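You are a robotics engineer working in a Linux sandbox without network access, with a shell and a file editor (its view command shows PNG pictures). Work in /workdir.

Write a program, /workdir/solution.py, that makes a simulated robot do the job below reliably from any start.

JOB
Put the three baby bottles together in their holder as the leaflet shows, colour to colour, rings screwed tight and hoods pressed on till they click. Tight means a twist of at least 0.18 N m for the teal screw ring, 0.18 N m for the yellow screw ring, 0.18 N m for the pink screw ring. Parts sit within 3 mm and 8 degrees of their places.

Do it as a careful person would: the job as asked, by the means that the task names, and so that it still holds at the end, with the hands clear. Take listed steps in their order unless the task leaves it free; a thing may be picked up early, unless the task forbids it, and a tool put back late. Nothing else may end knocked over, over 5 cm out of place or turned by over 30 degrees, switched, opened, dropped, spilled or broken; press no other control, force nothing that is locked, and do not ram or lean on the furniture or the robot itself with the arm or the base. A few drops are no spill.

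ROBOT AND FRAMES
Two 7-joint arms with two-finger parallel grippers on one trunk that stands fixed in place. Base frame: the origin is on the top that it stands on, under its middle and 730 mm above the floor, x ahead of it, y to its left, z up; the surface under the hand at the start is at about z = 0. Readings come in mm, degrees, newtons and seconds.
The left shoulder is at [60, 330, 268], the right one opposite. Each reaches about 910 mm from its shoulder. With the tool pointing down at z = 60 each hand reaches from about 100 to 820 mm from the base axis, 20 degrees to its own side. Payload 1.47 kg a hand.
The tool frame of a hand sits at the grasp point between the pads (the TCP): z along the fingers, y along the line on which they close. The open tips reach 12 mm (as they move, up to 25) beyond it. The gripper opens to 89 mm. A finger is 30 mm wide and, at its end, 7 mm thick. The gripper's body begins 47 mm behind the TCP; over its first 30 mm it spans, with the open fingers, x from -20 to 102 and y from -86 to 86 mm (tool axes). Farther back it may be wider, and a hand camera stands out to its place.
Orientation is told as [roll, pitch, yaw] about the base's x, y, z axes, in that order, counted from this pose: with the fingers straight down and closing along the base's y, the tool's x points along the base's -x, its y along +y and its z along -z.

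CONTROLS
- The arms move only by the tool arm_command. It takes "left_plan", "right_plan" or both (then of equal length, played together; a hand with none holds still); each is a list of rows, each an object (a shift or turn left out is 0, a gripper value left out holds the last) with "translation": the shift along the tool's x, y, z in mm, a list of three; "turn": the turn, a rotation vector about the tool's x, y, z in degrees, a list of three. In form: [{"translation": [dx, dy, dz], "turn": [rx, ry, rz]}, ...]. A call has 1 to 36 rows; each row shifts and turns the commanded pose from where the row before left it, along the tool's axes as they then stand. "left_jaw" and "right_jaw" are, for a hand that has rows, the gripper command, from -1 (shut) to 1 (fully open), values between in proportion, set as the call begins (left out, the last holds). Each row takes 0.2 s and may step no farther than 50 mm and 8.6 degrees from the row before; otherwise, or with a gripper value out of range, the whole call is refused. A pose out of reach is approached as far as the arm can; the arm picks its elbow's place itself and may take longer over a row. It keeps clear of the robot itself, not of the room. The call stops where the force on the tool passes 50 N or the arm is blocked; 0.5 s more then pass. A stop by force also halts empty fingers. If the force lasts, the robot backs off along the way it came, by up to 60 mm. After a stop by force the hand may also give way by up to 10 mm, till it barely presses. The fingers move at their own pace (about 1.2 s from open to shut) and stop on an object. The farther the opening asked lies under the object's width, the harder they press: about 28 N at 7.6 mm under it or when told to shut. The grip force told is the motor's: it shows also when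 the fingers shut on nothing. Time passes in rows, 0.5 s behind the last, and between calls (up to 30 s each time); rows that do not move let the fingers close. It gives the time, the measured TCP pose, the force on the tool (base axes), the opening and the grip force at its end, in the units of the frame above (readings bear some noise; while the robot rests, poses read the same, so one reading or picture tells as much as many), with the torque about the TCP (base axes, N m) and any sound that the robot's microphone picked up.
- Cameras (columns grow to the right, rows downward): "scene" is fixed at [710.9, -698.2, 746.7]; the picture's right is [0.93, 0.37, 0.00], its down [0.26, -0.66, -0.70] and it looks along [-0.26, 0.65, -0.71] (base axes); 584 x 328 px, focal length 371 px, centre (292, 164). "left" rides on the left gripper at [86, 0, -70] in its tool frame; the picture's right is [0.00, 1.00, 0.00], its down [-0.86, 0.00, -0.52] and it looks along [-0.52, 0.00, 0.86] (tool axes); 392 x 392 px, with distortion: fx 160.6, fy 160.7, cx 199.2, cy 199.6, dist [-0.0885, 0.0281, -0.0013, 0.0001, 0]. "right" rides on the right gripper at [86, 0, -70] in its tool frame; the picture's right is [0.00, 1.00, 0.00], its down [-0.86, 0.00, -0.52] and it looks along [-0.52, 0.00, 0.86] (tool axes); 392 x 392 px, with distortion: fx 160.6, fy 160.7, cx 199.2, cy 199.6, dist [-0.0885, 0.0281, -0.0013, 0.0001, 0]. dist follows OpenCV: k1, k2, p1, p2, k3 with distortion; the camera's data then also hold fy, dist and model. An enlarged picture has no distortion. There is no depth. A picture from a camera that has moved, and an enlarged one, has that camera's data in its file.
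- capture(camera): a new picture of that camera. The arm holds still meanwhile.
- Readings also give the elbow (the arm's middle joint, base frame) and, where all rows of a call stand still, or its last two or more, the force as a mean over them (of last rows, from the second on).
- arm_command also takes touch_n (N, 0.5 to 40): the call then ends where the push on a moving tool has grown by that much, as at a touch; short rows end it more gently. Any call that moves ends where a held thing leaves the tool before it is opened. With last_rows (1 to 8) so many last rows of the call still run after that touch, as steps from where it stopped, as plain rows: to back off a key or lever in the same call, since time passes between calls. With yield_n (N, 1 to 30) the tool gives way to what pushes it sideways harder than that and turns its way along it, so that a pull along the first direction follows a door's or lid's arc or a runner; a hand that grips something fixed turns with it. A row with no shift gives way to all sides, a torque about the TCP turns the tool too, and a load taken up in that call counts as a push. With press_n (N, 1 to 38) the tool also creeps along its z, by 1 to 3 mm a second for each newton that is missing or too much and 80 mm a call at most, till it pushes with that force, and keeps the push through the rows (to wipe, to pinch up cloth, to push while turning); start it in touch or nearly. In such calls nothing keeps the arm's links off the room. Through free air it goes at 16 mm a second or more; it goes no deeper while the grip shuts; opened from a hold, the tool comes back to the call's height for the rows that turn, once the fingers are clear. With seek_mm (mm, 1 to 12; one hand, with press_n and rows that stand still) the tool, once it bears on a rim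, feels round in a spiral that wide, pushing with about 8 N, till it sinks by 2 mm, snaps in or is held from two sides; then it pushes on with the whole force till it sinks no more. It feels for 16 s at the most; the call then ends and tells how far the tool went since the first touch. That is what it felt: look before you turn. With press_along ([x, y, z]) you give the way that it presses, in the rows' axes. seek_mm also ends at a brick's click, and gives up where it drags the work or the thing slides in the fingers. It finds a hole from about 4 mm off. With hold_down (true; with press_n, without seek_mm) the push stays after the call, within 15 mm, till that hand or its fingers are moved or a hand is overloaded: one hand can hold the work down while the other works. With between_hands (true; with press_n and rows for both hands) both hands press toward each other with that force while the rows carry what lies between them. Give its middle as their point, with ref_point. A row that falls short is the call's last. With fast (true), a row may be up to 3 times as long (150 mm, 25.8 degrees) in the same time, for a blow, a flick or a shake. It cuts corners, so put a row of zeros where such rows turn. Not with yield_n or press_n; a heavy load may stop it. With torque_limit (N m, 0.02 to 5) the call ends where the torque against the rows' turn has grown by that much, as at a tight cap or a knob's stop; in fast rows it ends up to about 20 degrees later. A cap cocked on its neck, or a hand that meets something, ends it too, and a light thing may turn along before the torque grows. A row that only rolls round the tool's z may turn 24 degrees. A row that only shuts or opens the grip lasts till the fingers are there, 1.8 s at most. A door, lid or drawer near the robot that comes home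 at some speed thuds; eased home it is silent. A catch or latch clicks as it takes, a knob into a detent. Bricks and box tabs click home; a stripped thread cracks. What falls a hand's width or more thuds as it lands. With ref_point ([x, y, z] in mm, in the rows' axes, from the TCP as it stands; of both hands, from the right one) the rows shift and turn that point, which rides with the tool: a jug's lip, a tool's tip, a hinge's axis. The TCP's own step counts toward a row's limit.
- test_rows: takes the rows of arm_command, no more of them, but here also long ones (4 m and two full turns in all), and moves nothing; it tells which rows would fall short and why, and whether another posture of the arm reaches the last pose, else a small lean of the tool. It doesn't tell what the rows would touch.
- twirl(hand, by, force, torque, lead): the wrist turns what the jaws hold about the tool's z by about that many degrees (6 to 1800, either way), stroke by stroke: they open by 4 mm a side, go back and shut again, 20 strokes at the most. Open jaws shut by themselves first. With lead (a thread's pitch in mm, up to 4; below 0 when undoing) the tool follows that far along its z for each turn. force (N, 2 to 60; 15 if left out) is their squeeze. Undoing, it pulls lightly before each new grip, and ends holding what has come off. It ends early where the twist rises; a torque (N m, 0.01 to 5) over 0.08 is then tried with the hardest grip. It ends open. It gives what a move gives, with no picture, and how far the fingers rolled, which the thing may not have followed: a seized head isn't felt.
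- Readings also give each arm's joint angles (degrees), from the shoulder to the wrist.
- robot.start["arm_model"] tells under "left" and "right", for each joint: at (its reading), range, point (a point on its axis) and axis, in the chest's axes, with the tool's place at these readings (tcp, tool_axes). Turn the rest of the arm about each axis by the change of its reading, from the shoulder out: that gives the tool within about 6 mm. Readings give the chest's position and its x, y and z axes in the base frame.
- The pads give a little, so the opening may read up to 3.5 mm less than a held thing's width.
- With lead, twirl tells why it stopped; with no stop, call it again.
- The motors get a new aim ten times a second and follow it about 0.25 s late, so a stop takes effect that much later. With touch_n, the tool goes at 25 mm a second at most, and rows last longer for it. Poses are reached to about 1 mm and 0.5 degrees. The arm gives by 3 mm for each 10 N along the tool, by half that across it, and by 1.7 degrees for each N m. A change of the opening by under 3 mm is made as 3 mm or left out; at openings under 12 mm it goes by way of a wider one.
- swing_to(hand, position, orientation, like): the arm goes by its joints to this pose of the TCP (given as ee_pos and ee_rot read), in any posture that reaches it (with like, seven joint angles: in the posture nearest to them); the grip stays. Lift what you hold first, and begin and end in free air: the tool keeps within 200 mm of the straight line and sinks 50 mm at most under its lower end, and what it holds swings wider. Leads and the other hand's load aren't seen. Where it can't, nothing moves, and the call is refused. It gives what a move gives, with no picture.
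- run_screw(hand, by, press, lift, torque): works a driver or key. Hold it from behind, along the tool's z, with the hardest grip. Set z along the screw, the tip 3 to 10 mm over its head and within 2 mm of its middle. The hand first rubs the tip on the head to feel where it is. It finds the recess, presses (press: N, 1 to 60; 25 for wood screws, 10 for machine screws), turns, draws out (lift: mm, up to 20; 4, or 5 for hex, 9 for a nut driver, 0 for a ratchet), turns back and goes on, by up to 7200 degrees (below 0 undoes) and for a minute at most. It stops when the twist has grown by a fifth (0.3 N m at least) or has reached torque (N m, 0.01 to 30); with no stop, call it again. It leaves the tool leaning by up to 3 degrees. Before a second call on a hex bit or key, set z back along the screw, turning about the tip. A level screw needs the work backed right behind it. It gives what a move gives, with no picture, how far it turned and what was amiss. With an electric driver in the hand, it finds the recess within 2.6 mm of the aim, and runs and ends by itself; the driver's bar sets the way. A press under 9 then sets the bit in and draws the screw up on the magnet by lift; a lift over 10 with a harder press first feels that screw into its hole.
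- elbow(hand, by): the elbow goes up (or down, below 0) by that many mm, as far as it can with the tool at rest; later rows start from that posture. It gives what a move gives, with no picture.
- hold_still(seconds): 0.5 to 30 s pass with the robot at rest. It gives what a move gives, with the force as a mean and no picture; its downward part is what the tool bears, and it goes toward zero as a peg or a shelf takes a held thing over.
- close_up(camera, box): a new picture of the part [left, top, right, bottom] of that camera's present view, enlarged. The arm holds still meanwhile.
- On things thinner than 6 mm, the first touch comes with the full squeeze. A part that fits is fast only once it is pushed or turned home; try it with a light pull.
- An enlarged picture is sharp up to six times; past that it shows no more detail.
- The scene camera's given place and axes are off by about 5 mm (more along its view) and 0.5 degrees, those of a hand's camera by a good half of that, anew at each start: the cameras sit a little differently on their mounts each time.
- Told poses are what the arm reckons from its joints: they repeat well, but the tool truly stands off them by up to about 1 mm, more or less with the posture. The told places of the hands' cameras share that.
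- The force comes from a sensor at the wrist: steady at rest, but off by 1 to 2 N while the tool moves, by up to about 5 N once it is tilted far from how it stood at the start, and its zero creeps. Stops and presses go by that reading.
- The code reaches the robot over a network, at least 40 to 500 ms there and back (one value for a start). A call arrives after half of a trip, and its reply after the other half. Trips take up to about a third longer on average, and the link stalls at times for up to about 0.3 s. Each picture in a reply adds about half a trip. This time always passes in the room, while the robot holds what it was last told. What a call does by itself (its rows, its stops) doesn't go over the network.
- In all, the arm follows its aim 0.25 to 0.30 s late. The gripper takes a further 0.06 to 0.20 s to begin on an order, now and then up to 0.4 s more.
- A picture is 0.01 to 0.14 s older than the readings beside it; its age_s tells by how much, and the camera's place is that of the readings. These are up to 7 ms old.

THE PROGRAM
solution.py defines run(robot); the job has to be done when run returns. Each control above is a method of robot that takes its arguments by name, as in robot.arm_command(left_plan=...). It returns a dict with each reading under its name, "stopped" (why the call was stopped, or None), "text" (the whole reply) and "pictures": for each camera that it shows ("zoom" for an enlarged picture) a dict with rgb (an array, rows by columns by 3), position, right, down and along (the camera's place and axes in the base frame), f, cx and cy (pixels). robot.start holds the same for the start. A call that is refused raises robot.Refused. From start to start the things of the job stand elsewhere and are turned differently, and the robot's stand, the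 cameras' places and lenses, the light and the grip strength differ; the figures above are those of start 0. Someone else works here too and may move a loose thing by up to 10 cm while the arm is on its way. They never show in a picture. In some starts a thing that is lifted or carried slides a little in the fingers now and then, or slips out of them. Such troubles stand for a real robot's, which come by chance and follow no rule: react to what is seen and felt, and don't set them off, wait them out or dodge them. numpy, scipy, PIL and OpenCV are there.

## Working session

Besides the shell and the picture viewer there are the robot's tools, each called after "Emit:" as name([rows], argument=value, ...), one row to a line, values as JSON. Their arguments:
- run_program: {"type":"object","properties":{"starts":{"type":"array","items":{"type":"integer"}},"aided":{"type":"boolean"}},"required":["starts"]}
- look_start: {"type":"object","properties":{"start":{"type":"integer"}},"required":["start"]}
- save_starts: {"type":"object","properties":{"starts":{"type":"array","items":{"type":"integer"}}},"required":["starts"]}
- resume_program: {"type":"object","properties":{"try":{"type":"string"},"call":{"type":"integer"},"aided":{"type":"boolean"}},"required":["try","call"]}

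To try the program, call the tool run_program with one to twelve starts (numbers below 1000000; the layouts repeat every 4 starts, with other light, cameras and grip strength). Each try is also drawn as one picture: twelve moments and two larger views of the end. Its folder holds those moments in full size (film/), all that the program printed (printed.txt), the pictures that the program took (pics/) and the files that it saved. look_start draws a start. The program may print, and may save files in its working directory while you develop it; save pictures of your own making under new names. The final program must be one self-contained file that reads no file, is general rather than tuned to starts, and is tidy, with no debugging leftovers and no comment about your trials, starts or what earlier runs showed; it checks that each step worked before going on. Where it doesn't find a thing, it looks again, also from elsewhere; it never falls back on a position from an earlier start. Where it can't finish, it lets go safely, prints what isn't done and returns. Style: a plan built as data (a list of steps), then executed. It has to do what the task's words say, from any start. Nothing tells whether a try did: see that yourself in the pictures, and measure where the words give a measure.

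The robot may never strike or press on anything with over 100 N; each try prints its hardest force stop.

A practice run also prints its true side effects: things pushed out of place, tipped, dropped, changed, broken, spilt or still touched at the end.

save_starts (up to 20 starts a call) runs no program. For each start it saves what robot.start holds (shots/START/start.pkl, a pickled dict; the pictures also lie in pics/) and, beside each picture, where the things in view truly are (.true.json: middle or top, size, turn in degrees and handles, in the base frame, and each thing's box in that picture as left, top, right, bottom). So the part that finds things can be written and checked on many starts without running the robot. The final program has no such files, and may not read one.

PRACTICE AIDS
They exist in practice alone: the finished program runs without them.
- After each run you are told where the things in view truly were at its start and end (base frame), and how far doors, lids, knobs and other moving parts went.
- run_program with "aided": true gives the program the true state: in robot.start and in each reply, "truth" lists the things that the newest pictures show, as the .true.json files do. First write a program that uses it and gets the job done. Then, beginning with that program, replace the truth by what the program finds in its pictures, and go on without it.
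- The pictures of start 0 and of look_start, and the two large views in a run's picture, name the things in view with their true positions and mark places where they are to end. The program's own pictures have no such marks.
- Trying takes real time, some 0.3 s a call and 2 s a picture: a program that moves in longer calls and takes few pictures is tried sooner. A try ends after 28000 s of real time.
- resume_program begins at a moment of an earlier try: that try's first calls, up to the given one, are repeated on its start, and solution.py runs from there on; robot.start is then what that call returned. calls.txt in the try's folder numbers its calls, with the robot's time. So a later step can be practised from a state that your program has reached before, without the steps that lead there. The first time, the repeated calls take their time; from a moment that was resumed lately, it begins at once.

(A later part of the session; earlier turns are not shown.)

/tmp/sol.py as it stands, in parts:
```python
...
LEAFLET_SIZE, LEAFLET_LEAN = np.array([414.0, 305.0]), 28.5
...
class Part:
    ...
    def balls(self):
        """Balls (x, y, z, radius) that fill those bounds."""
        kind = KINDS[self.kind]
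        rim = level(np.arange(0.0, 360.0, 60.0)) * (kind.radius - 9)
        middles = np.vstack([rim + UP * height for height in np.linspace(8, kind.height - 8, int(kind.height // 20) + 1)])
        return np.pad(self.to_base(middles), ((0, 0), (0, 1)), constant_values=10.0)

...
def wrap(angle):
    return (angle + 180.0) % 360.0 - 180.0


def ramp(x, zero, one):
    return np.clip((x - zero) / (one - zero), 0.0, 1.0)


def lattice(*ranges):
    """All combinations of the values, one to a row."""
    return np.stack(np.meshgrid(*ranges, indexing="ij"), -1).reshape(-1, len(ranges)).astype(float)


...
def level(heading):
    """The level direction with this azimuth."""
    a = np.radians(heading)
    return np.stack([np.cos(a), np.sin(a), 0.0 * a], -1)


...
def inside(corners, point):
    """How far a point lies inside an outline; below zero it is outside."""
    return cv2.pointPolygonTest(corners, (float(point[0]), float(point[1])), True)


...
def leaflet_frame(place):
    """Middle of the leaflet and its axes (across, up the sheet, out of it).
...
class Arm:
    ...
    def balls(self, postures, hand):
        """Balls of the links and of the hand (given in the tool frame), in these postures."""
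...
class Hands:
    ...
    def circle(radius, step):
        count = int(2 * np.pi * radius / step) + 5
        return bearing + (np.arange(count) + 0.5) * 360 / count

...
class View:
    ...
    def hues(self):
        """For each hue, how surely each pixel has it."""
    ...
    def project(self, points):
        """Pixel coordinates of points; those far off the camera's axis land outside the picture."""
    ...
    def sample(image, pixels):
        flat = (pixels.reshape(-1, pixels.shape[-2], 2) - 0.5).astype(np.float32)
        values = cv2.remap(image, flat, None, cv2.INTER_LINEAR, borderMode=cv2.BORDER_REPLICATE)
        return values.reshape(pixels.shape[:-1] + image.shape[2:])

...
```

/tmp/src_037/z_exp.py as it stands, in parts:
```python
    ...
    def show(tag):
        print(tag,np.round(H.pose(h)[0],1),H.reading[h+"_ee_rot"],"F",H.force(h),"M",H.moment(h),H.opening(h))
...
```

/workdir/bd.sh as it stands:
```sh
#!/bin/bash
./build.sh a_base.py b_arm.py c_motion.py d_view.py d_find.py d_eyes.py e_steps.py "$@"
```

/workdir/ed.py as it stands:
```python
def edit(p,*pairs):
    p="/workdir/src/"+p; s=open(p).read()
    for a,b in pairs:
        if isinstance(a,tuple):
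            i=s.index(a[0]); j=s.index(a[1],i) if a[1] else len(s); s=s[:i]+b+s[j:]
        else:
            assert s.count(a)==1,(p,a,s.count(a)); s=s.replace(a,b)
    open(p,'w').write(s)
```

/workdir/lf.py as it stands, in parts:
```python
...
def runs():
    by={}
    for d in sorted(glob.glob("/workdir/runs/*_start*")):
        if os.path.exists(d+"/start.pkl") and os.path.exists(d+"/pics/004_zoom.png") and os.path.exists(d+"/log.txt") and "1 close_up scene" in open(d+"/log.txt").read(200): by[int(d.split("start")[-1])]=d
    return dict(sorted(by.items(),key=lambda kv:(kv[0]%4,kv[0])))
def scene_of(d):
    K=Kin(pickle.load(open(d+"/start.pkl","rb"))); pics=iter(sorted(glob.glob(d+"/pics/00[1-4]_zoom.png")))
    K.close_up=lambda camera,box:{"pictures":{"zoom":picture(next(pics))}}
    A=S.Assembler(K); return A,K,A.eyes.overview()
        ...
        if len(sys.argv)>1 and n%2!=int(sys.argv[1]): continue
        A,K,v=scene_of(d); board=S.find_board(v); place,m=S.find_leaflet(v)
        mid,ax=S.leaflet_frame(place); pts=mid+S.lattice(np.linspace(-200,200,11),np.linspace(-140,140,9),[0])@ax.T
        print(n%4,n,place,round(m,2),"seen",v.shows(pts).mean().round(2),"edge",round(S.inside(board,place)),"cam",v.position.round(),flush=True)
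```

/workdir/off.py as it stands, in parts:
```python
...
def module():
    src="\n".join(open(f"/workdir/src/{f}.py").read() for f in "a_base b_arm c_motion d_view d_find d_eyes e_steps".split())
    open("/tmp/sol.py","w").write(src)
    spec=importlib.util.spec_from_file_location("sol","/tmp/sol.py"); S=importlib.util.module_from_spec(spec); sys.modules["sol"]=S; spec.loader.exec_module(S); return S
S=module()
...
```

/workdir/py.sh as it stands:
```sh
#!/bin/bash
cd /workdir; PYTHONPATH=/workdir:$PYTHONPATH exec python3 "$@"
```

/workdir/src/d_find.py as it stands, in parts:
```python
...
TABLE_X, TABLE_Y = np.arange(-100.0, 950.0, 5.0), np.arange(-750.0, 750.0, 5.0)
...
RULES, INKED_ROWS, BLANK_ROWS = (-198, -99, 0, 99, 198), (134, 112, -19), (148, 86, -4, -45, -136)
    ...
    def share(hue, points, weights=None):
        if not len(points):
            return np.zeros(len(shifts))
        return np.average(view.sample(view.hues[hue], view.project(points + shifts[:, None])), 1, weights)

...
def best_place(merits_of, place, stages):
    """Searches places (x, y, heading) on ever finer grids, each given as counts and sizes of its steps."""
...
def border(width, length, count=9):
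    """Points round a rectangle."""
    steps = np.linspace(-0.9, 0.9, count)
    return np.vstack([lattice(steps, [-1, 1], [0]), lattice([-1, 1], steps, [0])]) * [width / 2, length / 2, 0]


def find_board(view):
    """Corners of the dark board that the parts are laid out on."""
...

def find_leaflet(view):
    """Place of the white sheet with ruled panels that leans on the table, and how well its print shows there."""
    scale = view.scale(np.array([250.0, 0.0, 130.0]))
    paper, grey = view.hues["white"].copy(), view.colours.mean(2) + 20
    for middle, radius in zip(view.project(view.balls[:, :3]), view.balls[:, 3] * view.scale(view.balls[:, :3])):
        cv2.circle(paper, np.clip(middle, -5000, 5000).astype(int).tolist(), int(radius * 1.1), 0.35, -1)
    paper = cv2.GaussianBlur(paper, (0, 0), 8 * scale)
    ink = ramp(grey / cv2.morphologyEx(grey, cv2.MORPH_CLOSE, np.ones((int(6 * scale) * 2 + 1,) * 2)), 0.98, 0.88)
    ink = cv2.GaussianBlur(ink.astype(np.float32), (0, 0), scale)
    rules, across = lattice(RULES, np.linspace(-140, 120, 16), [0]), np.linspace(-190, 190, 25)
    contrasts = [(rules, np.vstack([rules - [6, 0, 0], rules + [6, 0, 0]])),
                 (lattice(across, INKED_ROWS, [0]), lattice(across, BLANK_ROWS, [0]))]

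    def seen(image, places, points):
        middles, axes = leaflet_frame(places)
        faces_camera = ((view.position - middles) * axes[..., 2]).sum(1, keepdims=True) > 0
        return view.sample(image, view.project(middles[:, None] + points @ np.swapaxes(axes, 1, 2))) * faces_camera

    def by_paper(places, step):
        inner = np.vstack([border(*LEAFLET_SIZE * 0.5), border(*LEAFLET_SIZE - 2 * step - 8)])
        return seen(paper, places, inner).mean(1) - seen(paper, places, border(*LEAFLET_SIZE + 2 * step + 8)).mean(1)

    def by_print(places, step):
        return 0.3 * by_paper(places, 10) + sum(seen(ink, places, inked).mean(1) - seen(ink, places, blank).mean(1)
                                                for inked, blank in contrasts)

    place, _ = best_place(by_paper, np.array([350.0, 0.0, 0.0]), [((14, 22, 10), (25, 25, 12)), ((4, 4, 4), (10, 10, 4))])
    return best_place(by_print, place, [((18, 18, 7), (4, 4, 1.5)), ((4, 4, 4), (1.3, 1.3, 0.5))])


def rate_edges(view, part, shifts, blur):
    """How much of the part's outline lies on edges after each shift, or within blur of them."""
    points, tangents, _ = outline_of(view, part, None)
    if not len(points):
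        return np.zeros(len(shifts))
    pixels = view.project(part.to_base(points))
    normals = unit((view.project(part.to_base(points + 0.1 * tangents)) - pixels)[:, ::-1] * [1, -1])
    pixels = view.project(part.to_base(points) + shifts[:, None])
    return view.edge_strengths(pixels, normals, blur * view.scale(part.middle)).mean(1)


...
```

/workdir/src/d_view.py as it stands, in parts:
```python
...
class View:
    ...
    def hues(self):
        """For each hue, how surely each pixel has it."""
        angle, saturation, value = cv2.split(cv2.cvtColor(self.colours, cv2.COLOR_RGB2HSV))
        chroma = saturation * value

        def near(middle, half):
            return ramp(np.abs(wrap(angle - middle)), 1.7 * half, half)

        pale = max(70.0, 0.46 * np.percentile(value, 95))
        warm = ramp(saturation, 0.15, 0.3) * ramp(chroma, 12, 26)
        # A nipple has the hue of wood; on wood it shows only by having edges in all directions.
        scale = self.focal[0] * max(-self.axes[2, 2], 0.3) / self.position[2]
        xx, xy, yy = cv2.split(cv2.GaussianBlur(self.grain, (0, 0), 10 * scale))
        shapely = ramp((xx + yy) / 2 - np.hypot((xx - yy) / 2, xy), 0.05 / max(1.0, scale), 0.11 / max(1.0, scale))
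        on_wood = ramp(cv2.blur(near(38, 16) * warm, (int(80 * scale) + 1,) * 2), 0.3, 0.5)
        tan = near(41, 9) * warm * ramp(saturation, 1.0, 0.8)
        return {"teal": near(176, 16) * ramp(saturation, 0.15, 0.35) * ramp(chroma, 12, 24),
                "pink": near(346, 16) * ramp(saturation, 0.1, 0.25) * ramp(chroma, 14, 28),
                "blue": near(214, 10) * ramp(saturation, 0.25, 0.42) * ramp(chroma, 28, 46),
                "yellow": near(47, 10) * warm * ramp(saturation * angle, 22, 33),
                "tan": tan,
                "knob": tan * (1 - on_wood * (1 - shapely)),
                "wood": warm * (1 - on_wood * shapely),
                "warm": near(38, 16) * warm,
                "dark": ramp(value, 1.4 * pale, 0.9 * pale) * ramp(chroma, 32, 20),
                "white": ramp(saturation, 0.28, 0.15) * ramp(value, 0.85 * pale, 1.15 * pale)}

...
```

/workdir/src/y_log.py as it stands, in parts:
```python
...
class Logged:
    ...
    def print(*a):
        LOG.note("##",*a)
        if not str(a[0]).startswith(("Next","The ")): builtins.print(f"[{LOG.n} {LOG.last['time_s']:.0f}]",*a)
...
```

```bash
cd /workdir; cat > /tmp/e.py <<'E'
from ed import edit
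edit("d_find.py",
(("def find_leaflet(view):","def rate_edges(view, part, shifts, blur):"),
'''def find_leaflet(view, board, near=None):
    """Place of the white sheet with ruled panels that leans beside the board, and how well its print shows there."""
    scale = view.scale(np.array([250.0, 0.0, 130.0]) if near is None else leaflet_frame(near)[0])
    grey, shown = view.colours.mean(2) + 20, np.pad(np.ones(view.size[::-1] - 2, np.float32), 1)
    for middle, radius in zip(view.project(view.balls[:, :3]), view.balls[:, 3] * view.scale(view.balls[:, :3])):
        cv2.circle(shown, np.clip(middle, -5000, 5000).astype(int).tolist(), int(radius * 1.1), 0.0, -1)
    paper = cv2.GaussianBlur(view.hues["white"].astype(np.float32), (0, 0), 8 * scale)
    ink = ramp(grey / cv2.morphologyEx(grey, cv2.MORPH_CLOSE, np.ones((int(6 * scale) * 2 + 1,) * 2)), 0.98, 0.88)
    ink = cv2.GaussianBlur(ink.astype(np.float32), (0, 0), scale)
    paper, ink = (np.dstack([image * shown, shown]) for image in (paper, ink))
    rules, across = lattice(RULES, np.linspace(-140, 120, 16), [0]), np.linspace(-190, 190, 25)

    def contrast(image, places, full, blank):
        """By how much the image is higher at the full points of the sheet than at the blank ones, as far as they show."""
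        middles, axes = leaflet_frame(places)
        full, blank = (view.sample(image, view.project(middles[:, None] + points @ np.swapaxes(axes, 1, 2))).mean(1).T
                       for points in (full, blank))
        faces_camera = ((view.position - middles) * axes[..., 2]).sum(1) > 0
        weight = ramp(np.minimum(full[1], blank[1]), 0.1, 0.6) * faces_camera
        return (full[0] / (full[1] + 1e-3) - blank[0] / (blank[1] + 1e-3)) * weight

    def by_paper(places, step):
        inner = np.vstack([border(*LEAFLET_SIZE * 0.5), border(*LEAFLET_SIZE - 2 * step - 8)])
        return contrast(paper, places, inner, border(*LEAFLET_SIZE + 2 * step + 8))

    def by_print(places, _):
        return (0.3 * by_paper(places, 10) + contrast(ink, places, rules, np.vstack([rules - [6, 0, 0], rules + [6, 0, 0]]))
                + contrast(ink, places, lattice(across, INKED_ROWS, [0]), lattice(across, BLANK_ROWS, [0])))

    starts = [near]
    if near is None:
        spots = [spot for spot in lattice(TABLE_X[::5], TABLE_Y[::5]) if -250 < inside(board, spot) < 15]
        places = np.array([(*spot, heading) for spot in spots for heading in range(-180, 180, 10)])
        merits, starts = np.concatenate([by_paper(some, 25) for some in np.array_split(places, 40)]), []
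        for _ in range(6):
            place = places[merits.argmax()]
            merits[(np.abs(places - place)[:, :2].max(1) < 70) & (np.abs(wrap(places[:, 2] - place[2])) < 25)] = -1
            starts.append(best_place(by_paper, place, [((4, 4, 4), (10, 10, 4))])[0])
    stages = [((14, 14, 6), (4, 4, 1.5)), ((4, 4, 4), (1.3, 1.3, 0.5))]
    return max((best_place(by_print, start, stages) for start in starts), key=lambda found: found[1])


'''))
E
./py.sh /tmp/e.py; sed -i 's/place,m=S.find_leaflet(v)/t=time.time(); place,m=S.find_leaflet(v,board)/; s/"cam",v.position.round(),/round(time.time()-t,1),/' lf.py;  (./py.sh lf.py 0 > /tmp/l0.txt 2>&1 & ./py.sh lf.py 1 > /tmp/l1.txt 2>&1; wait); paste /tmp/l0.txt /tmp/l1.txt
```

```text
0 4 [282.3 -65.3   3. ] 0.81 seen 1.0 edge -48 2.9	1 5 [241.4 -16.7   0.5] 0.71 seen 0.96 edge -52 2.8
0 8 [252.  -26.7   1.5] 0.78 seen 1.0 edge -56 3.0	1 9 [246.8 -11.6   1. ] 0.92 seen 0.9 edge -62 2.8
0 12 [263.3 -45.3   1. ] 0.8 seen 1.0 edge -51 3.0	1 13 [265.3 -15.7   0.5] 0.88 seen 1.0 edge -49 2.7
0 16 [253.3 -63.    2. ] 0.89 seen 1.0 edge -63 3.0	1 17 [252. -12.  -1.] 1.01 seen 0.94 edge -56 2.8
0 20 [257.3 -50.    2.5] 0.79 seen 1.0 edge -51 2.9	1 21 [258.4  -1.    0.5] 1.18 seen 0.93 edge -56 2.8
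0 24 [246.3 -32.    1.5] 0.75 seen 1.0 edge -62 2.9	1 25 [246.6 -22.7   1. ] 0.77 seen 1.0 edge -55 2.8
0 28 [268.7 -48.    3. ] 1.06 seen 0.94 edge -48 3.1	1 29 [248.7  -9.    1. ] 0.86 seen 0.94 edge -52 2.8
0 32 [257.  -29.3   0. ] 0.87 seen 0.92 edge -59 3.0	1 33 [249.9  -9.6  -0.5] 0.74 seen 0.95 edge -51 2.8
0 36 [271.  -51.7   3. ] 0.9 seen 1.0 edge -52 3.0	1 37 [245.6 -17.   -1.5] 0.79 seen 1.0 edge -55 2.8
0 44 [273.8 -43.4   2. ] 0.98 seen 0.94 edge -57 3.0	1 41 [261.7 -26.7  -0.5] 0.92 seen 0.97 edge -55 2.8
0 48 [264.6 -25.7   1.5] 0.84 seen 0.81 edge -50 2.9	1 45 [251.4 -25.3   1. ] 0.73 seen 0.88 edge -50 3.0
0 52 [259.  -49.    1.5] 0.96 seen 1.0 edge -63 3.0	1 49 [270.4 -27.7   0. ] 0.97 seen 1.0 edge -46 2.8
0 56 [255.3 -43.3   2.5] 0.87 seen 0.95 edge -53 2.9	1 53 [244.7 -38.3   2. ] 0.59 seen 0.69 edge -49 2.8
2 2 [ 318.6 -201.7   48.5] 0.76 seen 1.0 edge -38 3.0	1 57 [249.4 -15.6   0. ] 0.94 seen 0.98 edge -57 2.8
2 6 [ 314.  -209.3   48. ] 1.01 seen 1.0 edge -41 2.9	3 7 [252.   63.    5.5] 0.73 seen 0.86 edge -70 3.0
2 10 [ 312.2 -208.4   47.5] 0.86 seen 0.99 edge -32 2.8	3 11 [270.2 -23.7   4. ] 0.65 seen 0.95 edge -44 3.1
2 14 [ 323.6 -201.7   48.5] 0.78 seen 1.0 edge -29 2.9	3 15 [248.  -31.7   5. ] 0.84 seen 1.0 edge -54 2.9
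2 18 [ 308.2 -205.8   48.5] 0.85 seen 0.97 edge -39 3.0	3 19 [264.7 -15.    3.5] 0.99 seen 0.93 edge -55 2.9
2 22 [ 311.2 -212.4   48.5] 0.91 seen 0.99 edge -34 2.8	3 23 [264.4   1.    3.5] 0.8 seen 1.0 edge -54 2.8
2 26 [ 309.9 -209.7   48. ] 0.81 seen 1.0 edge -35 2.7	3 27 [276.7 -17.7   4.5] 0.95 seen 0.94 edge -34 2.8
2 30 [ 312.9 -211.7   49. ] 0.89 seen 0.98 edge -34 2.8	3 31 [275.3 -29.    4.5] 1.09 seen 0.9 edge -47 2.9
2 34 [ 320.4 -190.    47.5] 1.03 seen 0.96 edge -40 2.8	3 35 [258.7 -13.    3.5] 0.75 seen 1.0 edge -46 2.9
2 42 [ 320.3 -204.7   48. ] 0.92 seen 0.97 edge -34 2.8	3 43 [284.9 -26.6   4.5] 0.88 seen 1.0 edge -41 2.8
2 46 [ 322.  -207.    48.5] 0.94 seen 0.97 edge -23 3.0	3 47 [254.7 -27.    5.5] 0.95 seen 0.9 edge -50 2.8
2 50 [ 315.  -207.    47.5] 0.93 seen 1.0 edge -27 3.2	3 51 [199.3 155.9 155.5] 0.37 seen 0.65 edge -124 2.6
2 54 [ 323.6 -213.    48. ] 0.78 seen 1.0 edge -31 2.7	3 55 [260.8 -18.9   5. ] 0.91 seen 1.0 edge -50 2.8
2 58 [ 311.4 -210.    47.5] 1.0 seen 1.0 edge -45 2.7	3 59 [259.  -11.3   5. ] 1.0 seen 0.93 edge -53 3.0
```

```bash
cd /workdir; cat > /tmp/e.py <<'E'
from ed import edit
edit("d_find.py",
("weight = ramp(np.minimum(full[1], blank[1]), 0.1, 0.6) * faces_camera","weight = np.minimum(full[1], blank[1]) * faces_camera"),
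("0.3 * by_paper(places, 10)","0.5 * by_paper(places, 10)"))
E
./py.sh /tmp/e.py;  (./py.sh lf.py 0 > /tmp/l0.txt 2>&1 & ./py.sh lf.py 1 > /tmp/l1.txt 2>&1; wait); paste /tmp/l0.txt /tmp/l1.txt | sed 's/ edge[^\t]*//g'
cat > /tmp/d8.py <<'E'
from lf import *
R=runs(); out=[]
for n in (7,47,8,53):
    A,K,v=scene_of(R[n]); board=S.find_board(v); place,m=S.find_leaflet(v,board); im=np.clip(v.colours,0,255).astype(np.uint8)[:,:,::-1].copy()
    mid,ax=S.leaflet_frame(place); P=lambda p:v.project(mid+p@ax.T)
    for p in P(S.lattice(S.RULES,np.linspace(-140,120,8),[0])): cv2.circle(im,tuple(int(x) for x in p),1,(0,0,255),-1)
    for p in P(S.lattice(np.linspace(-190,190,13),S.INKED_ROWS,[0])): cv2.circle(im,tuple(int(x) for x in p),1,(0,255,0),-1)
    c=P(S.border(*S.LEAFLET_SIZE)); 
    for p in c: cv2.circle(im,tuple(int(x) for x in p),1,(255,0,0),-1)
    x,y=c.mean(0).astype(int); im=np.pad(im,((150,150),(200,200),(0,0)))[y:y+300,x+30:x+370]; out.append(cv2.resize(im,None,fx=1.8,fy=1.8))
cv2.imwrite("/tmp/v.png",np.vstack([np.hstack(out[:2]),np.hstack(out[2:])]))
E
./py.sh /tmp/d8.py
```

```text
0 4 [282.3 -65.3   3. ] 0.77 seen 1.0	1 5 [242.6 -17.6   0.5] 0.67 seen 0.96
0 8 [253.4 -27.7   1.5] 0.75 seen 1.0	1 9 [257.  -6.   1.] 0.7 seen 0.89
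0 12 [261.4 -44.7   1. ] 0.75 seen 1.0	1 13 [264.  -15.7   0.5] 0.85 seen 1.0
0 16 [261.2 -66.6   2.5] 0.87 seen 1.0	1 17 [251.1 -11.4  -1. ] 0.82 seen 0.94
0 20 [257.6 -50.    2.5] 0.75 seen 1.0	1 21 [259.7   0.3   0.5] 0.94 seen 0.92
0 24 [246.  -32.    1.5] 0.73 seen 1.0	1 25 [246.6 -22.7   1. ] 0.61 seen 1.0
0 28 [268.6 -48.3   3. ] 0.91 seen 0.94	1 29 [250.1  -8.6   1. ] 0.73 seen 0.94
0 32 [258.6 -29.3   0.5] 0.72 seen 0.93	1 33 [250.  -9.   0.] 0.72 seen 0.95
0 36 [271.  -51.7   3. ] 0.89 seen 1.0	1 37 [246.  -16.7  -1. ] 0.71 seen 1.0
0 44 [272.8 -43.7   2. ] 0.85 seen 0.94	1 41 [269.7 -28.7   0.5] 0.86 seen 0.97
0 48 [264.6 -25.7   1.5] 0.6 seen 0.81	1 45 [250.1 -25.3   1.5] 0.55 seen 0.87
0 52 [270.3 -54.6   2. ] 0.9 seen 1.0	1 49 [270.4 -27.7   0. ] 0.88 seen 1.0
0 56 [256.3 -44.    2.5] 0.8 seen 0.95	1 53 [244.7 -38.3   2. ] 0.46 seen 0.69
2 2 [ 318.6 -201.7   48.5] 0.77 seen 1.0	1 57 [250.1 -14.3   0. ] 0.8 seen 0.98
2 6 [ 331. -202.   49.] 0.94 seen 1.0	3 7 [253.  62.   5.] 0.52 seen 0.86
2 10 [ 312.2 -208.4   47.5] 0.84 seen 0.99	3 11 [270.3 -23.3   4. ] 0.57 seen 0.95
2 14 [ 323.6 -201.7   48.5] 0.78 seen 1.0	3 15 [259.7 -23.3   5. ] 0.63 seen 1.0
2 18 [ 308.2 -205.8   48.5] 0.82 seen 0.97	3 19 [265.3 -15.    3.5] 0.88 seen 0.93
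2 22 [ 311.2 -212.4   48.5] 0.88 seen 0.99	3 23 [264.4   1.    3.5] 0.76 seen 1.0
2 26 [ 310.9 -209.7   47.5] 0.77 seen 1.0	3 27 [276.7 -17.7   4.5] 0.85 seen 0.94
2 30 [ 312.9 -211.7   49. ] 0.87 seen 0.98	3 31 [276.6 -29.3   4.5] 1.0 seen 0.9
2 34 [ 333.9 -182.7   48.5] 0.95 seen 0.98	3 35 [256.1 -11.7   4. ] 0.72 seen 1.0
2 42 [ 319.3 -205.7   48. ] 0.87 seen 0.98	3 43 [284.6 -26.6   4.5] 0.85 seen 1.0
2 46 [ 322.  -207.    48.5] 0.86 seen 0.97	3 47 [255.7 -26.2   5.5] 0.7 seen 0.9
2 50 [ 315.  -207.    47.5] 0.93 seen 1.0	3 51 [932. -66. 153.] 0.36 seen 1.0
2 54 [ 323.6 -213.    48. ] 0.79 seen 1.0	3 55 [261.  -18.3   5. ] 0.75 seen 1.0
2 58 [ 314. -210.   47.] 1.0 seen 1.0	3 59 [259.  -11.3   5. ] 0.76 seen 0.93
```

View /tmp/v.png

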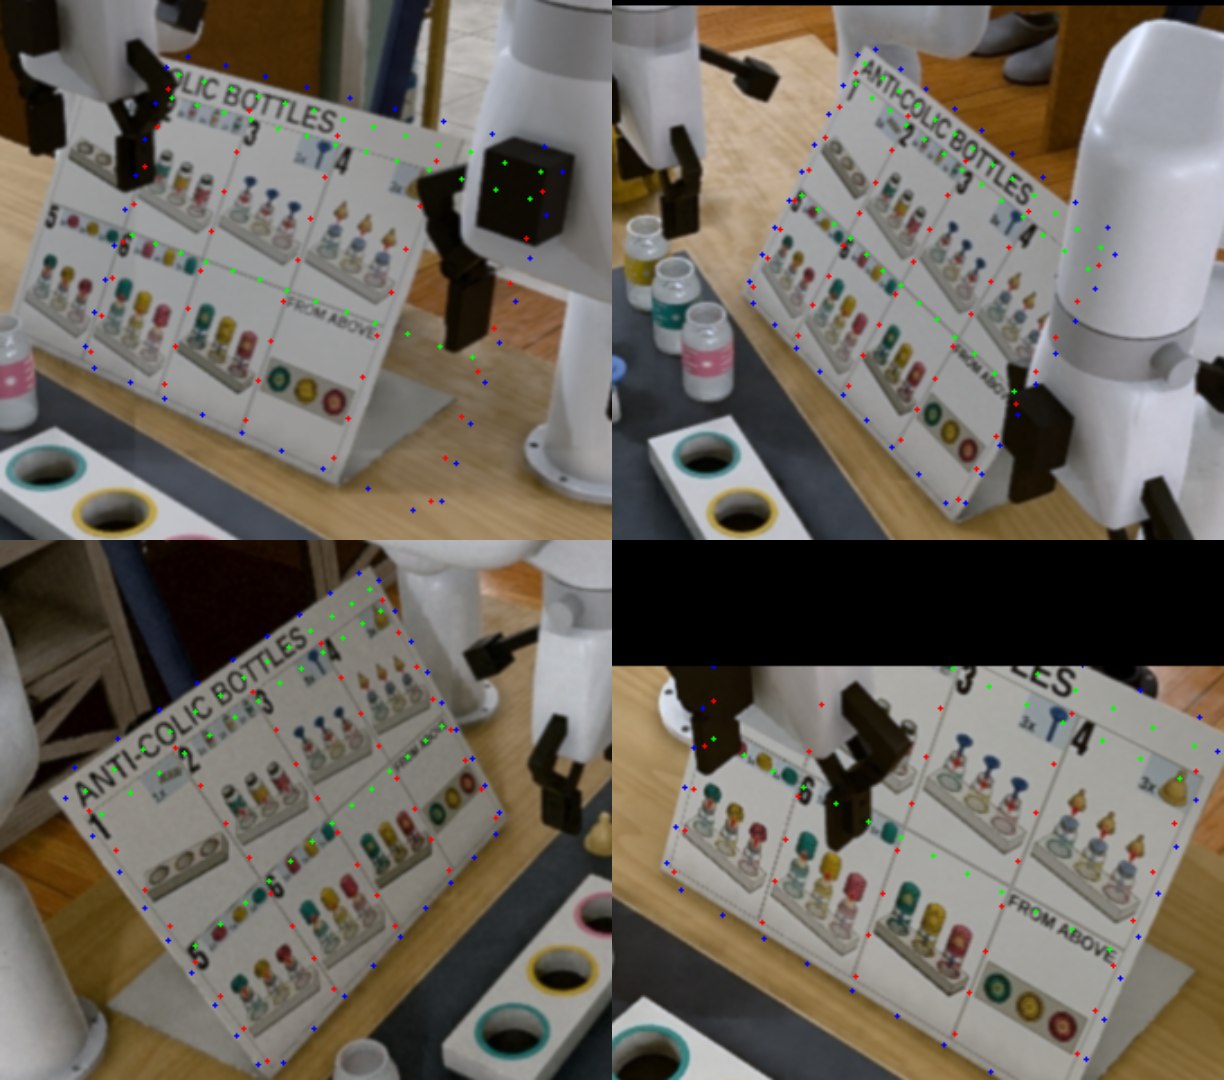

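```bash
cd /workdir; cat > /tmp/e.py <<'E'
from ed import edit
edit("d_find.py",
("""    stages = [((14, 14, 6), (4, 4, 1.5)), ((4, 4, 4), (1.3, 1.3, 0.5))]
    return max((best_place(by_print, start, stages) for start in starts), key=lambda found: found[1])
""","""    for _ in range(2):
        stages = [((14, 14, 6), (4, 4, 1.5)), ((4, 4, 4), (1.3, 1.3, 0.5))]
        place, merit = max((best_place(by_print, start, stages) for start in starts), key=lambda found: found[1])
        starts = [place + panels * RULES[3] * level(place[2] + 90) for panels in (0, -1, 1)]
    return place, merit
"""),
("""    paper = cv2.GaussianBlur(view.hues["white"].astype(np.float32), (0, 0), 8 * scale)
""","""    paper = cv2.GaussianBlur(view.hues["grey"].astype(np.float32), (0, 0), 8 * scale)
"""))
edit("d_view.py",
("""                "white": ramp(""","""                "grey": ramp(saturation, 0.28, 0.15) * ramp(value, 0.6 * pale, 0.85 * pale),
                "white": ramp("""))
E
./py.sh /tmp/e.py;  (./py.sh lf.py 0 > /tmp/l0.txt 2>&1 & ./py.sh lf.py 1 > /tmp/l1.txt 2>&1; wait); paste /tmp/l0.txt /tmp/l1.txt | sed 's/ edge[^\t]*//g'
```

```text
0 4 [284. -66.   3.] 0.76 seen 1.0	1 5 [242.6 -17.6   0.5] 0.67 seen 0.96
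0 8 [253.4 -27.7   1.5] 0.76 seen 1.0	1 9 [256.7  -6.3   1. ] 0.71 seen 0.89
0 12 [262.  -44.7   1. ] 0.76 seen 1.0	1 13 [263.9 -15.6   0.5] 0.86 seen 1.0
0 16 [261.4 -66.7   2.5] 0.88 seen 1.0	1 17 [252.3 -12.   -1. ] 0.84 seen 0.94
0 20 [258.6 -50.6   2.5] 0.76 seen 1.0	1 21 [259.   -1.    0.5] 0.94 seen 0.92
0 24 [246.3 -32.    1.5] 0.74 seen 1.0	1 25 [247.3 -22.    1. ] 0.61 seen 1.0
0 28 [267.7 -48.    3. ] 0.92 seen 0.94	1 29 [250.1  -8.6   1. ] 0.74 seen 0.94
0 32 [263.5 -30.6   1.5] 0.73 seen 0.93	1 33 [250.   -9.7  -0.5] 0.71 seen 0.95
0 36 [271.  -51.7   3. ] 0.9 seen 1.0	1 37 [245.4 -17.   -1.5] 0.72 seen 1.0
0 44 [272.8 -43.7   2. ] 0.86 seen 0.94	1 41 [269.7 -28.7   0.5] 0.87 seen 0.97
0 48 [264.6 -25.7   1.5] 0.6 seen 0.81	1 45 [249.9 -25.4   1.5] 0.54 seen 0.88
0 52 [268.6 -53.6   2. ] 0.92 seen 1.0	1 49 [271.3 -28.3   0. ] 0.89 seen 1.0
0 56 [257.6 -44.3   2.5] 0.81 seen 0.95	1 53 [244.7 -38.3   2. ] 0.47 seen 0.69
2 2 [ 318.6 -201.7   48.5] 0.78 seen 1.0	1 57 [250.7 -14.6   0. ] 0.81 seen 0.98
2 6 [ 331. -202.   49.] 0.94 seen 1.0	3 7 [252.7  62.4   5. ] 0.52 seen 0.86
2 10 [ 312.2 -208.4   47.5] 0.85 seen 0.99	3 11 [270.3 -23.3   4. ] 0.57 seen 0.95
2 14 [ 323.6 -201.7   48.5] 0.78 seen 1.0	3 15 [260. -23.   5.] 0.61 seen 1.0
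2 18 [ 312.2 -204.5   48.5] 0.87 seen 0.97	3 19 [265.  -15.    3.5] 0.86 seen 0.93
2 22 [ 311.2 -212.4   48.5] 0.88 seen 0.99	3 23 [264.4   1.    3.5] 0.77 seen 1.0
2 26 [ 311.2 -209.7   47.5] 0.77 seen 1.0	3 27 [276.7 -17.7   4.5] 0.83 seen 0.94
2 30 [ 314.4 -211.    49. ] 0.89 seen 0.98	3 31 [275.3 -29.    4.5] 1.01 seen 0.9
2 34 [ 333.6 -182.7   48.5] 0.95 seen 0.98	3 35 [257.3 -12.    4. ] 0.73 seen 1.0
2 42 [ 320.3 -204.7   48. ] 0.88 seen 0.97	3 43 [284.6 -26.6   4.5] 0.86 seen 1.0
2 46 [ 321.  -207.3   48.5] 0.86 seen 0.97	3 47 [255.3 -27.    5.5] 0.7 seen 0.91
2 50 [ 314.3 -207.    47.5] 0.94 seen 1.0	3 51 [932.7 -80.  161. ] 0.35 seen 1.0
2 54 [ 323.6 -213.    48. ] 0.8 seen 1.0	3 55 [271.  -11.    4.5] 0.73 seen 1.0
2 58 [ 314. -210.   47.] 1.0 seen 1.0	3 59 [259.  -11.3   5. ] 0.75 seen 0.93
```

```bash
cd /workdir; cat > /tmp/d8.py <<'E'
from lf import *
R=runs(); out=[]
src=open("/tmp/sol.py").read()
for n,places in ((7,[[277.7,-24,5.5],[252.7,62.4,5]]),(11,[[270.3,-23.3,4]]),(51,[[265,-15,4.5],[932.7,-80,161]])):
    A,K,v=scene_of(R[n]); board=S.find_board(v)
    i=src.index("def find_leaflet"); j=src.index("    starts = [near]",i); ns=dict(vars(S)); exec(src[i:j]+"    return locals()",ns); L=ns["find_leaflet"](v,board)
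    for p in places:
        p=S.best_place(L["by_print"],np.array(p,float),[((4,4,2),(4,4,1)),((4,4,4),(1.3,1.3,.5))])[0][None]; c=L["contrast"]; r=L["rules"]; a=L["across"]
        print(n,p,"paper",L["by_paper"](p,10)*100,"rules",100*c(L["ink"],p,r,np.vstack([r-[6,0,0],r+[6,0,0]])),"rows",100*c(L["ink"],p,S.lattice(a,S.INKED_ROWS,[0]),S.lattice(a,S.BLANK_ROWS,[0])))
    if n!=11: out.append(cv2.resize(np.hstack([L["paper"][...,0]*.7+.3*L["shown"],L["ink"][...,0]]),None,fx=.62,fy=.62)*255)
cv2.imwrite("/tmp/v.png",np.vstack([o[:,:out[0].shape[1]] for o in out]))
E
./py.sh /tmp/d8.py
```

```text
7 [[261.7 -36.    5. ]] paper [32.5] rules [5.7] rows [30.]
7 [[252.7  62.4   5. ]] paper [34.3] rules [7.3] rows [27.9]
11 [[270.3 -23.3   4. ]] paper [25.9] rules [23.] rows [20.7]
51 [[273.   -7.    4.5]] paper [23.5] rules [10.6] rows [12.6]
51 [[932.7 -80.  161. ]] paper [45.4] rules [3.2] rows [9.5][ WARN:0@1.877] global loadsave.cpp:1063 imwrite_ Unsupported depth image for selected encoder is fallbacked to CV_8U.
```

View /tmp/v.png

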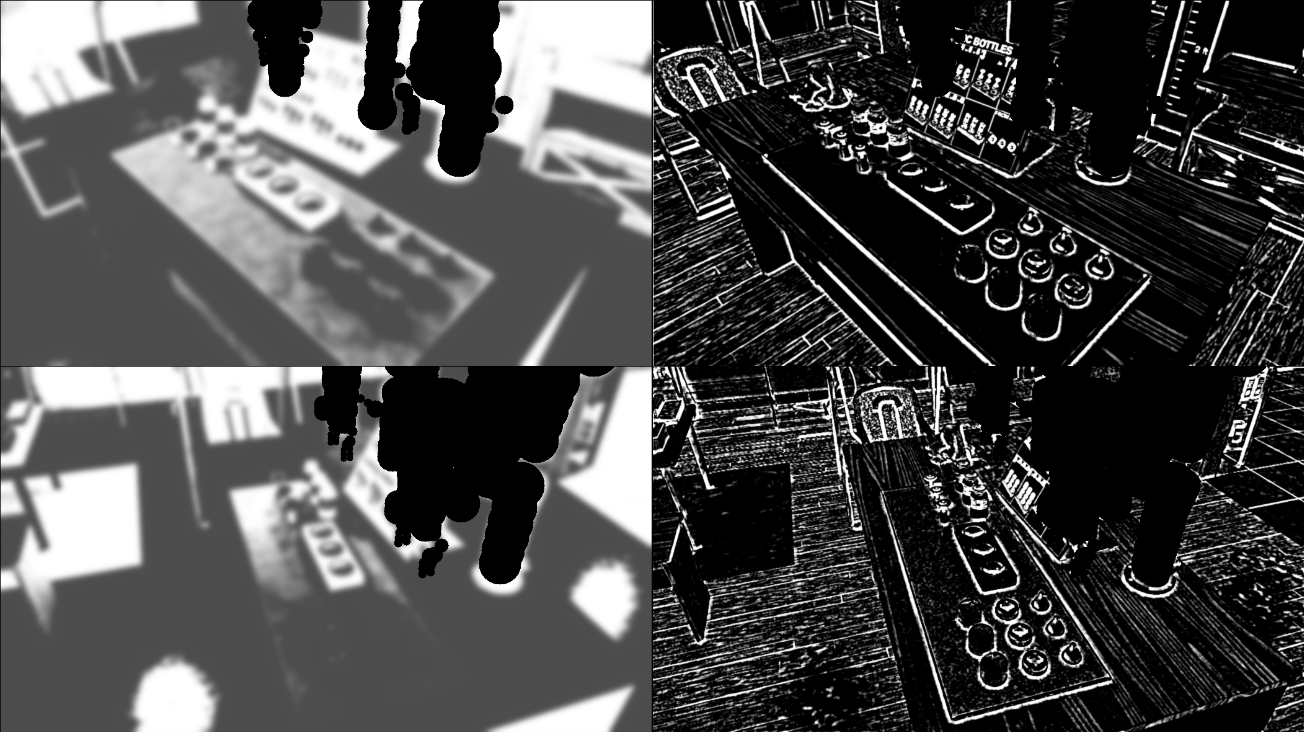

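```bash
cd /workdir; cat > /tmp/e.py <<'E'
from ed import edit
edit("d_view.py",
("""                "grey": ramp(saturation, 0.28, 0.15) * ramp(value, 0.6 * pale, 0.85 * pale),
""",""))
edit("d_find.py",
(("    grey, shown = view.colours.mean(2)","    starts = [near]"),
'''    grey, sight = view.colours.mean(2) + 20, np.pad(np.full(view.size[::-1] - 2, 1e4, np.float32), 1)
    for ball in sorted(view.balls, key=lambda ball: view.scale(ball[:3])):
        middle, radius = np.clip(view.project(ball[:3]), -5000, 5000), 1.1 * ball[3] * view.scale(ball[:3])
        cv2.circle(sight, middle.astype(int).tolist(), int(radius), float((ball[:3] - view.position) @ view.axes[:, 2]), -1)
    paper = cv2.GaussianBlur(view.hues["white"], (0, 0), 8 * scale)
    ink = ramp(grey / cv2.morphologyEx(grey, cv2.MORPH_CLOSE, np.ones((int(6 * scale) * 2 + 1,) * 2)), 0.98, 0.88)
    ink = cv2.GaussianBlur(ink.astype(np.float32), (0, 0), scale)
    rules, across = lattice(RULES, np.linspace(-140, 120, 16), [0]), np.linspace(-190, 190, 25)

    def seen(image, places, points, on_sheet=True):
        """The image's mean at those of the sheet's points that the robot does not cover, and their share."""
        middles, axes = leaflet_frame(places)
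        points = middles[:, None] + points @ np.swapaxes(axes, 1, 2)
        pixels, faces_camera = view.project(points), ((view.position - middles) * axes[..., 2]).sum(1) > 0
        shown = view.sample(sight, pixels) > ((points - view.position) @ view.axes[:, 2] if on_sheet else 9e3)
        return (view.sample(image, pixels) * shown).sum(1) / (shown.sum(1) + 1), shown.mean(1) * faces_camera

    def contrast(full, blank):
        return (full[0] - blank[0]) * full[1]

    def by_paper(places, step):
        inner = np.vstack([border(*LEAFLET_SIZE * 0.5), border(*LEAFLET_SIZE - 2 * step - 8)])
        return contrast(seen(paper, places, inner), seen(paper, places, border(*LEAFLET_SIZE + 2 * step + 8), False))

    def by_print(places, _):
        pairs = [(rules, np.vstack([rules - [6, 0, 0], rules + [6, 0, 0]])),
                 (lattice(across, INKED_ROWS, [0]), lattice(across, BLANK_ROWS, [0]))]
        return 0.4 * by_paper(places, 10) + sum(contrast(seen(ink, places, full), seen(ink, places, blank)) for full, blank in pairs)

'''))
E
./py.sh /tmp/e.py;  (./py.sh lf.py 0 > /tmp/l0.txt 2>&1 & ./py.sh lf.py 1 > /tmp/l1.txt 2>&1; wait); paste /tmp/l0.txt /tmp/l1.txt | sed 's/ seen [0-9.]* edge [^ ]*//g'
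```

```text
0 4 [284. -66.   3.] 0.86 4.0	1 5 [242.7 -16.7   1. ] 0.75 4.2
0 8 [260. -32.   2.] 0.83 3.8	1 9 [254.7  -7.    0.5] 0.79 3.9
0 12 [264.7 -46.7   1. ] 0.88 3.7	1 13 [265.  -16.    0.5] 0.95 4.2
0 16 [265.3 -69.6   2.5] 0.95 3.7	1 17 [260.  -16.   -0.5] 0.92 4.2
0 20 [258.  -51.    2.5] 0.92 3.6	1 21 [258.7  -1.    0.5] 1.11 4.4
0 24 [248.7 -34.    2. ] 0.8 3.7	1 25 [234.7 -30.6   2.5] 0.78 4.0
0 28 [267.7 -47.7   3. ] 1.05 3.7	1 29 [248.6  -8.7   1. ] 0.85 4.1
0 32 [266.3 -32.    1.5] 0.82 3.8	1 33 [250.   -9.7  -0.5] 0.76 3.8
0 36 [272.3 -53.    3. ] 0.98 3.8	1 37 [251.9 -19.3  -0.5] 0.86 4.0
0 44 [284.3 -48.    2.5] 0.95 3.9	1 41 [272.3 -30.6   0. ] 0.97 4.3
0 48 [265.  -25.3   2. ] 0.73 4.0	1 45 [252.6 -24.    0.5] 0.68 4.1
0 52 [259.3 -49.3   1.5] 1.0 3.9	1 49 [271.3 -28.    0.5] 0.99 4.1
0 56 [255.3 -43.3   2.5] 0.92 3.7	1 53 [247.3 -35.7   1. ] 0.47 4.1
2 2 [ 319.9 -201.7   48.5] 0.8 3.8	1 57 [249.4 -14.3   0. ] 0.87 4.1
2 6 [ 329.7 -202.3   49. ] 1.01 4.2	3 7 [277.6 -24.7   5.5] 0.61 3.9
2 10 [ 306.7 -211.    47. ] 0.9 3.9	3 11 [270.4 -23.7   4. ] 0.69 4.0
2 14 [ 323.6 -201.7   48.5] 0.84 4.1	3 15 [258.7 -23.3   5. ] 0.81 3.8
2 18 [ 310.6 -205.7   48.5] 0.9 4.1	3 19 [265.3 -15.    3.5] 0.95 3.9
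2 22 [ 309.7 -213.    48.5] 0.93 3.9	3 23 [272.7  -2.    4. ] 0.85 3.7
2 26 [ 311.2 -209.7   48. ] 0.89 4.0	3 27 [276.7 -17.7   4.5] 0.93 3.8
2 30 [ 312.9 -211.7   49. ] 0.96 4.0	3 31 [275.3 -29.    4.5] 1.07 3.8
2 34 [ 331.3 -184.    48.5] 1.02 3.9	3 35 [262.7 -16.    4. ] 0.82 3.7
2 42 [ 319.6 -205.7   48. ] 0.92 3.9	3 43 [284.4 -26.7   4.5] 0.93 3.9
2 46 [ 320.7 -208.3   48. ] 0.9 3.9	3 47 [262.3 -20.7   5. ] 0.81 3.8
2 50 [ 313.7 -207.    47.5] 0.98 3.9	3 51 [272.5  -6.8   4. ] 0.46 4.1
2 54 [ 321.2 -213.7   48. ] 0.85 3.9	3 55 [268.3 -12.    4.5] 0.85 4.1
2 58 [ 311.7 -211.    47.5] 1.03 4.2	3 59 [267.7  -7.3   4.5] 0.89 4.2
```

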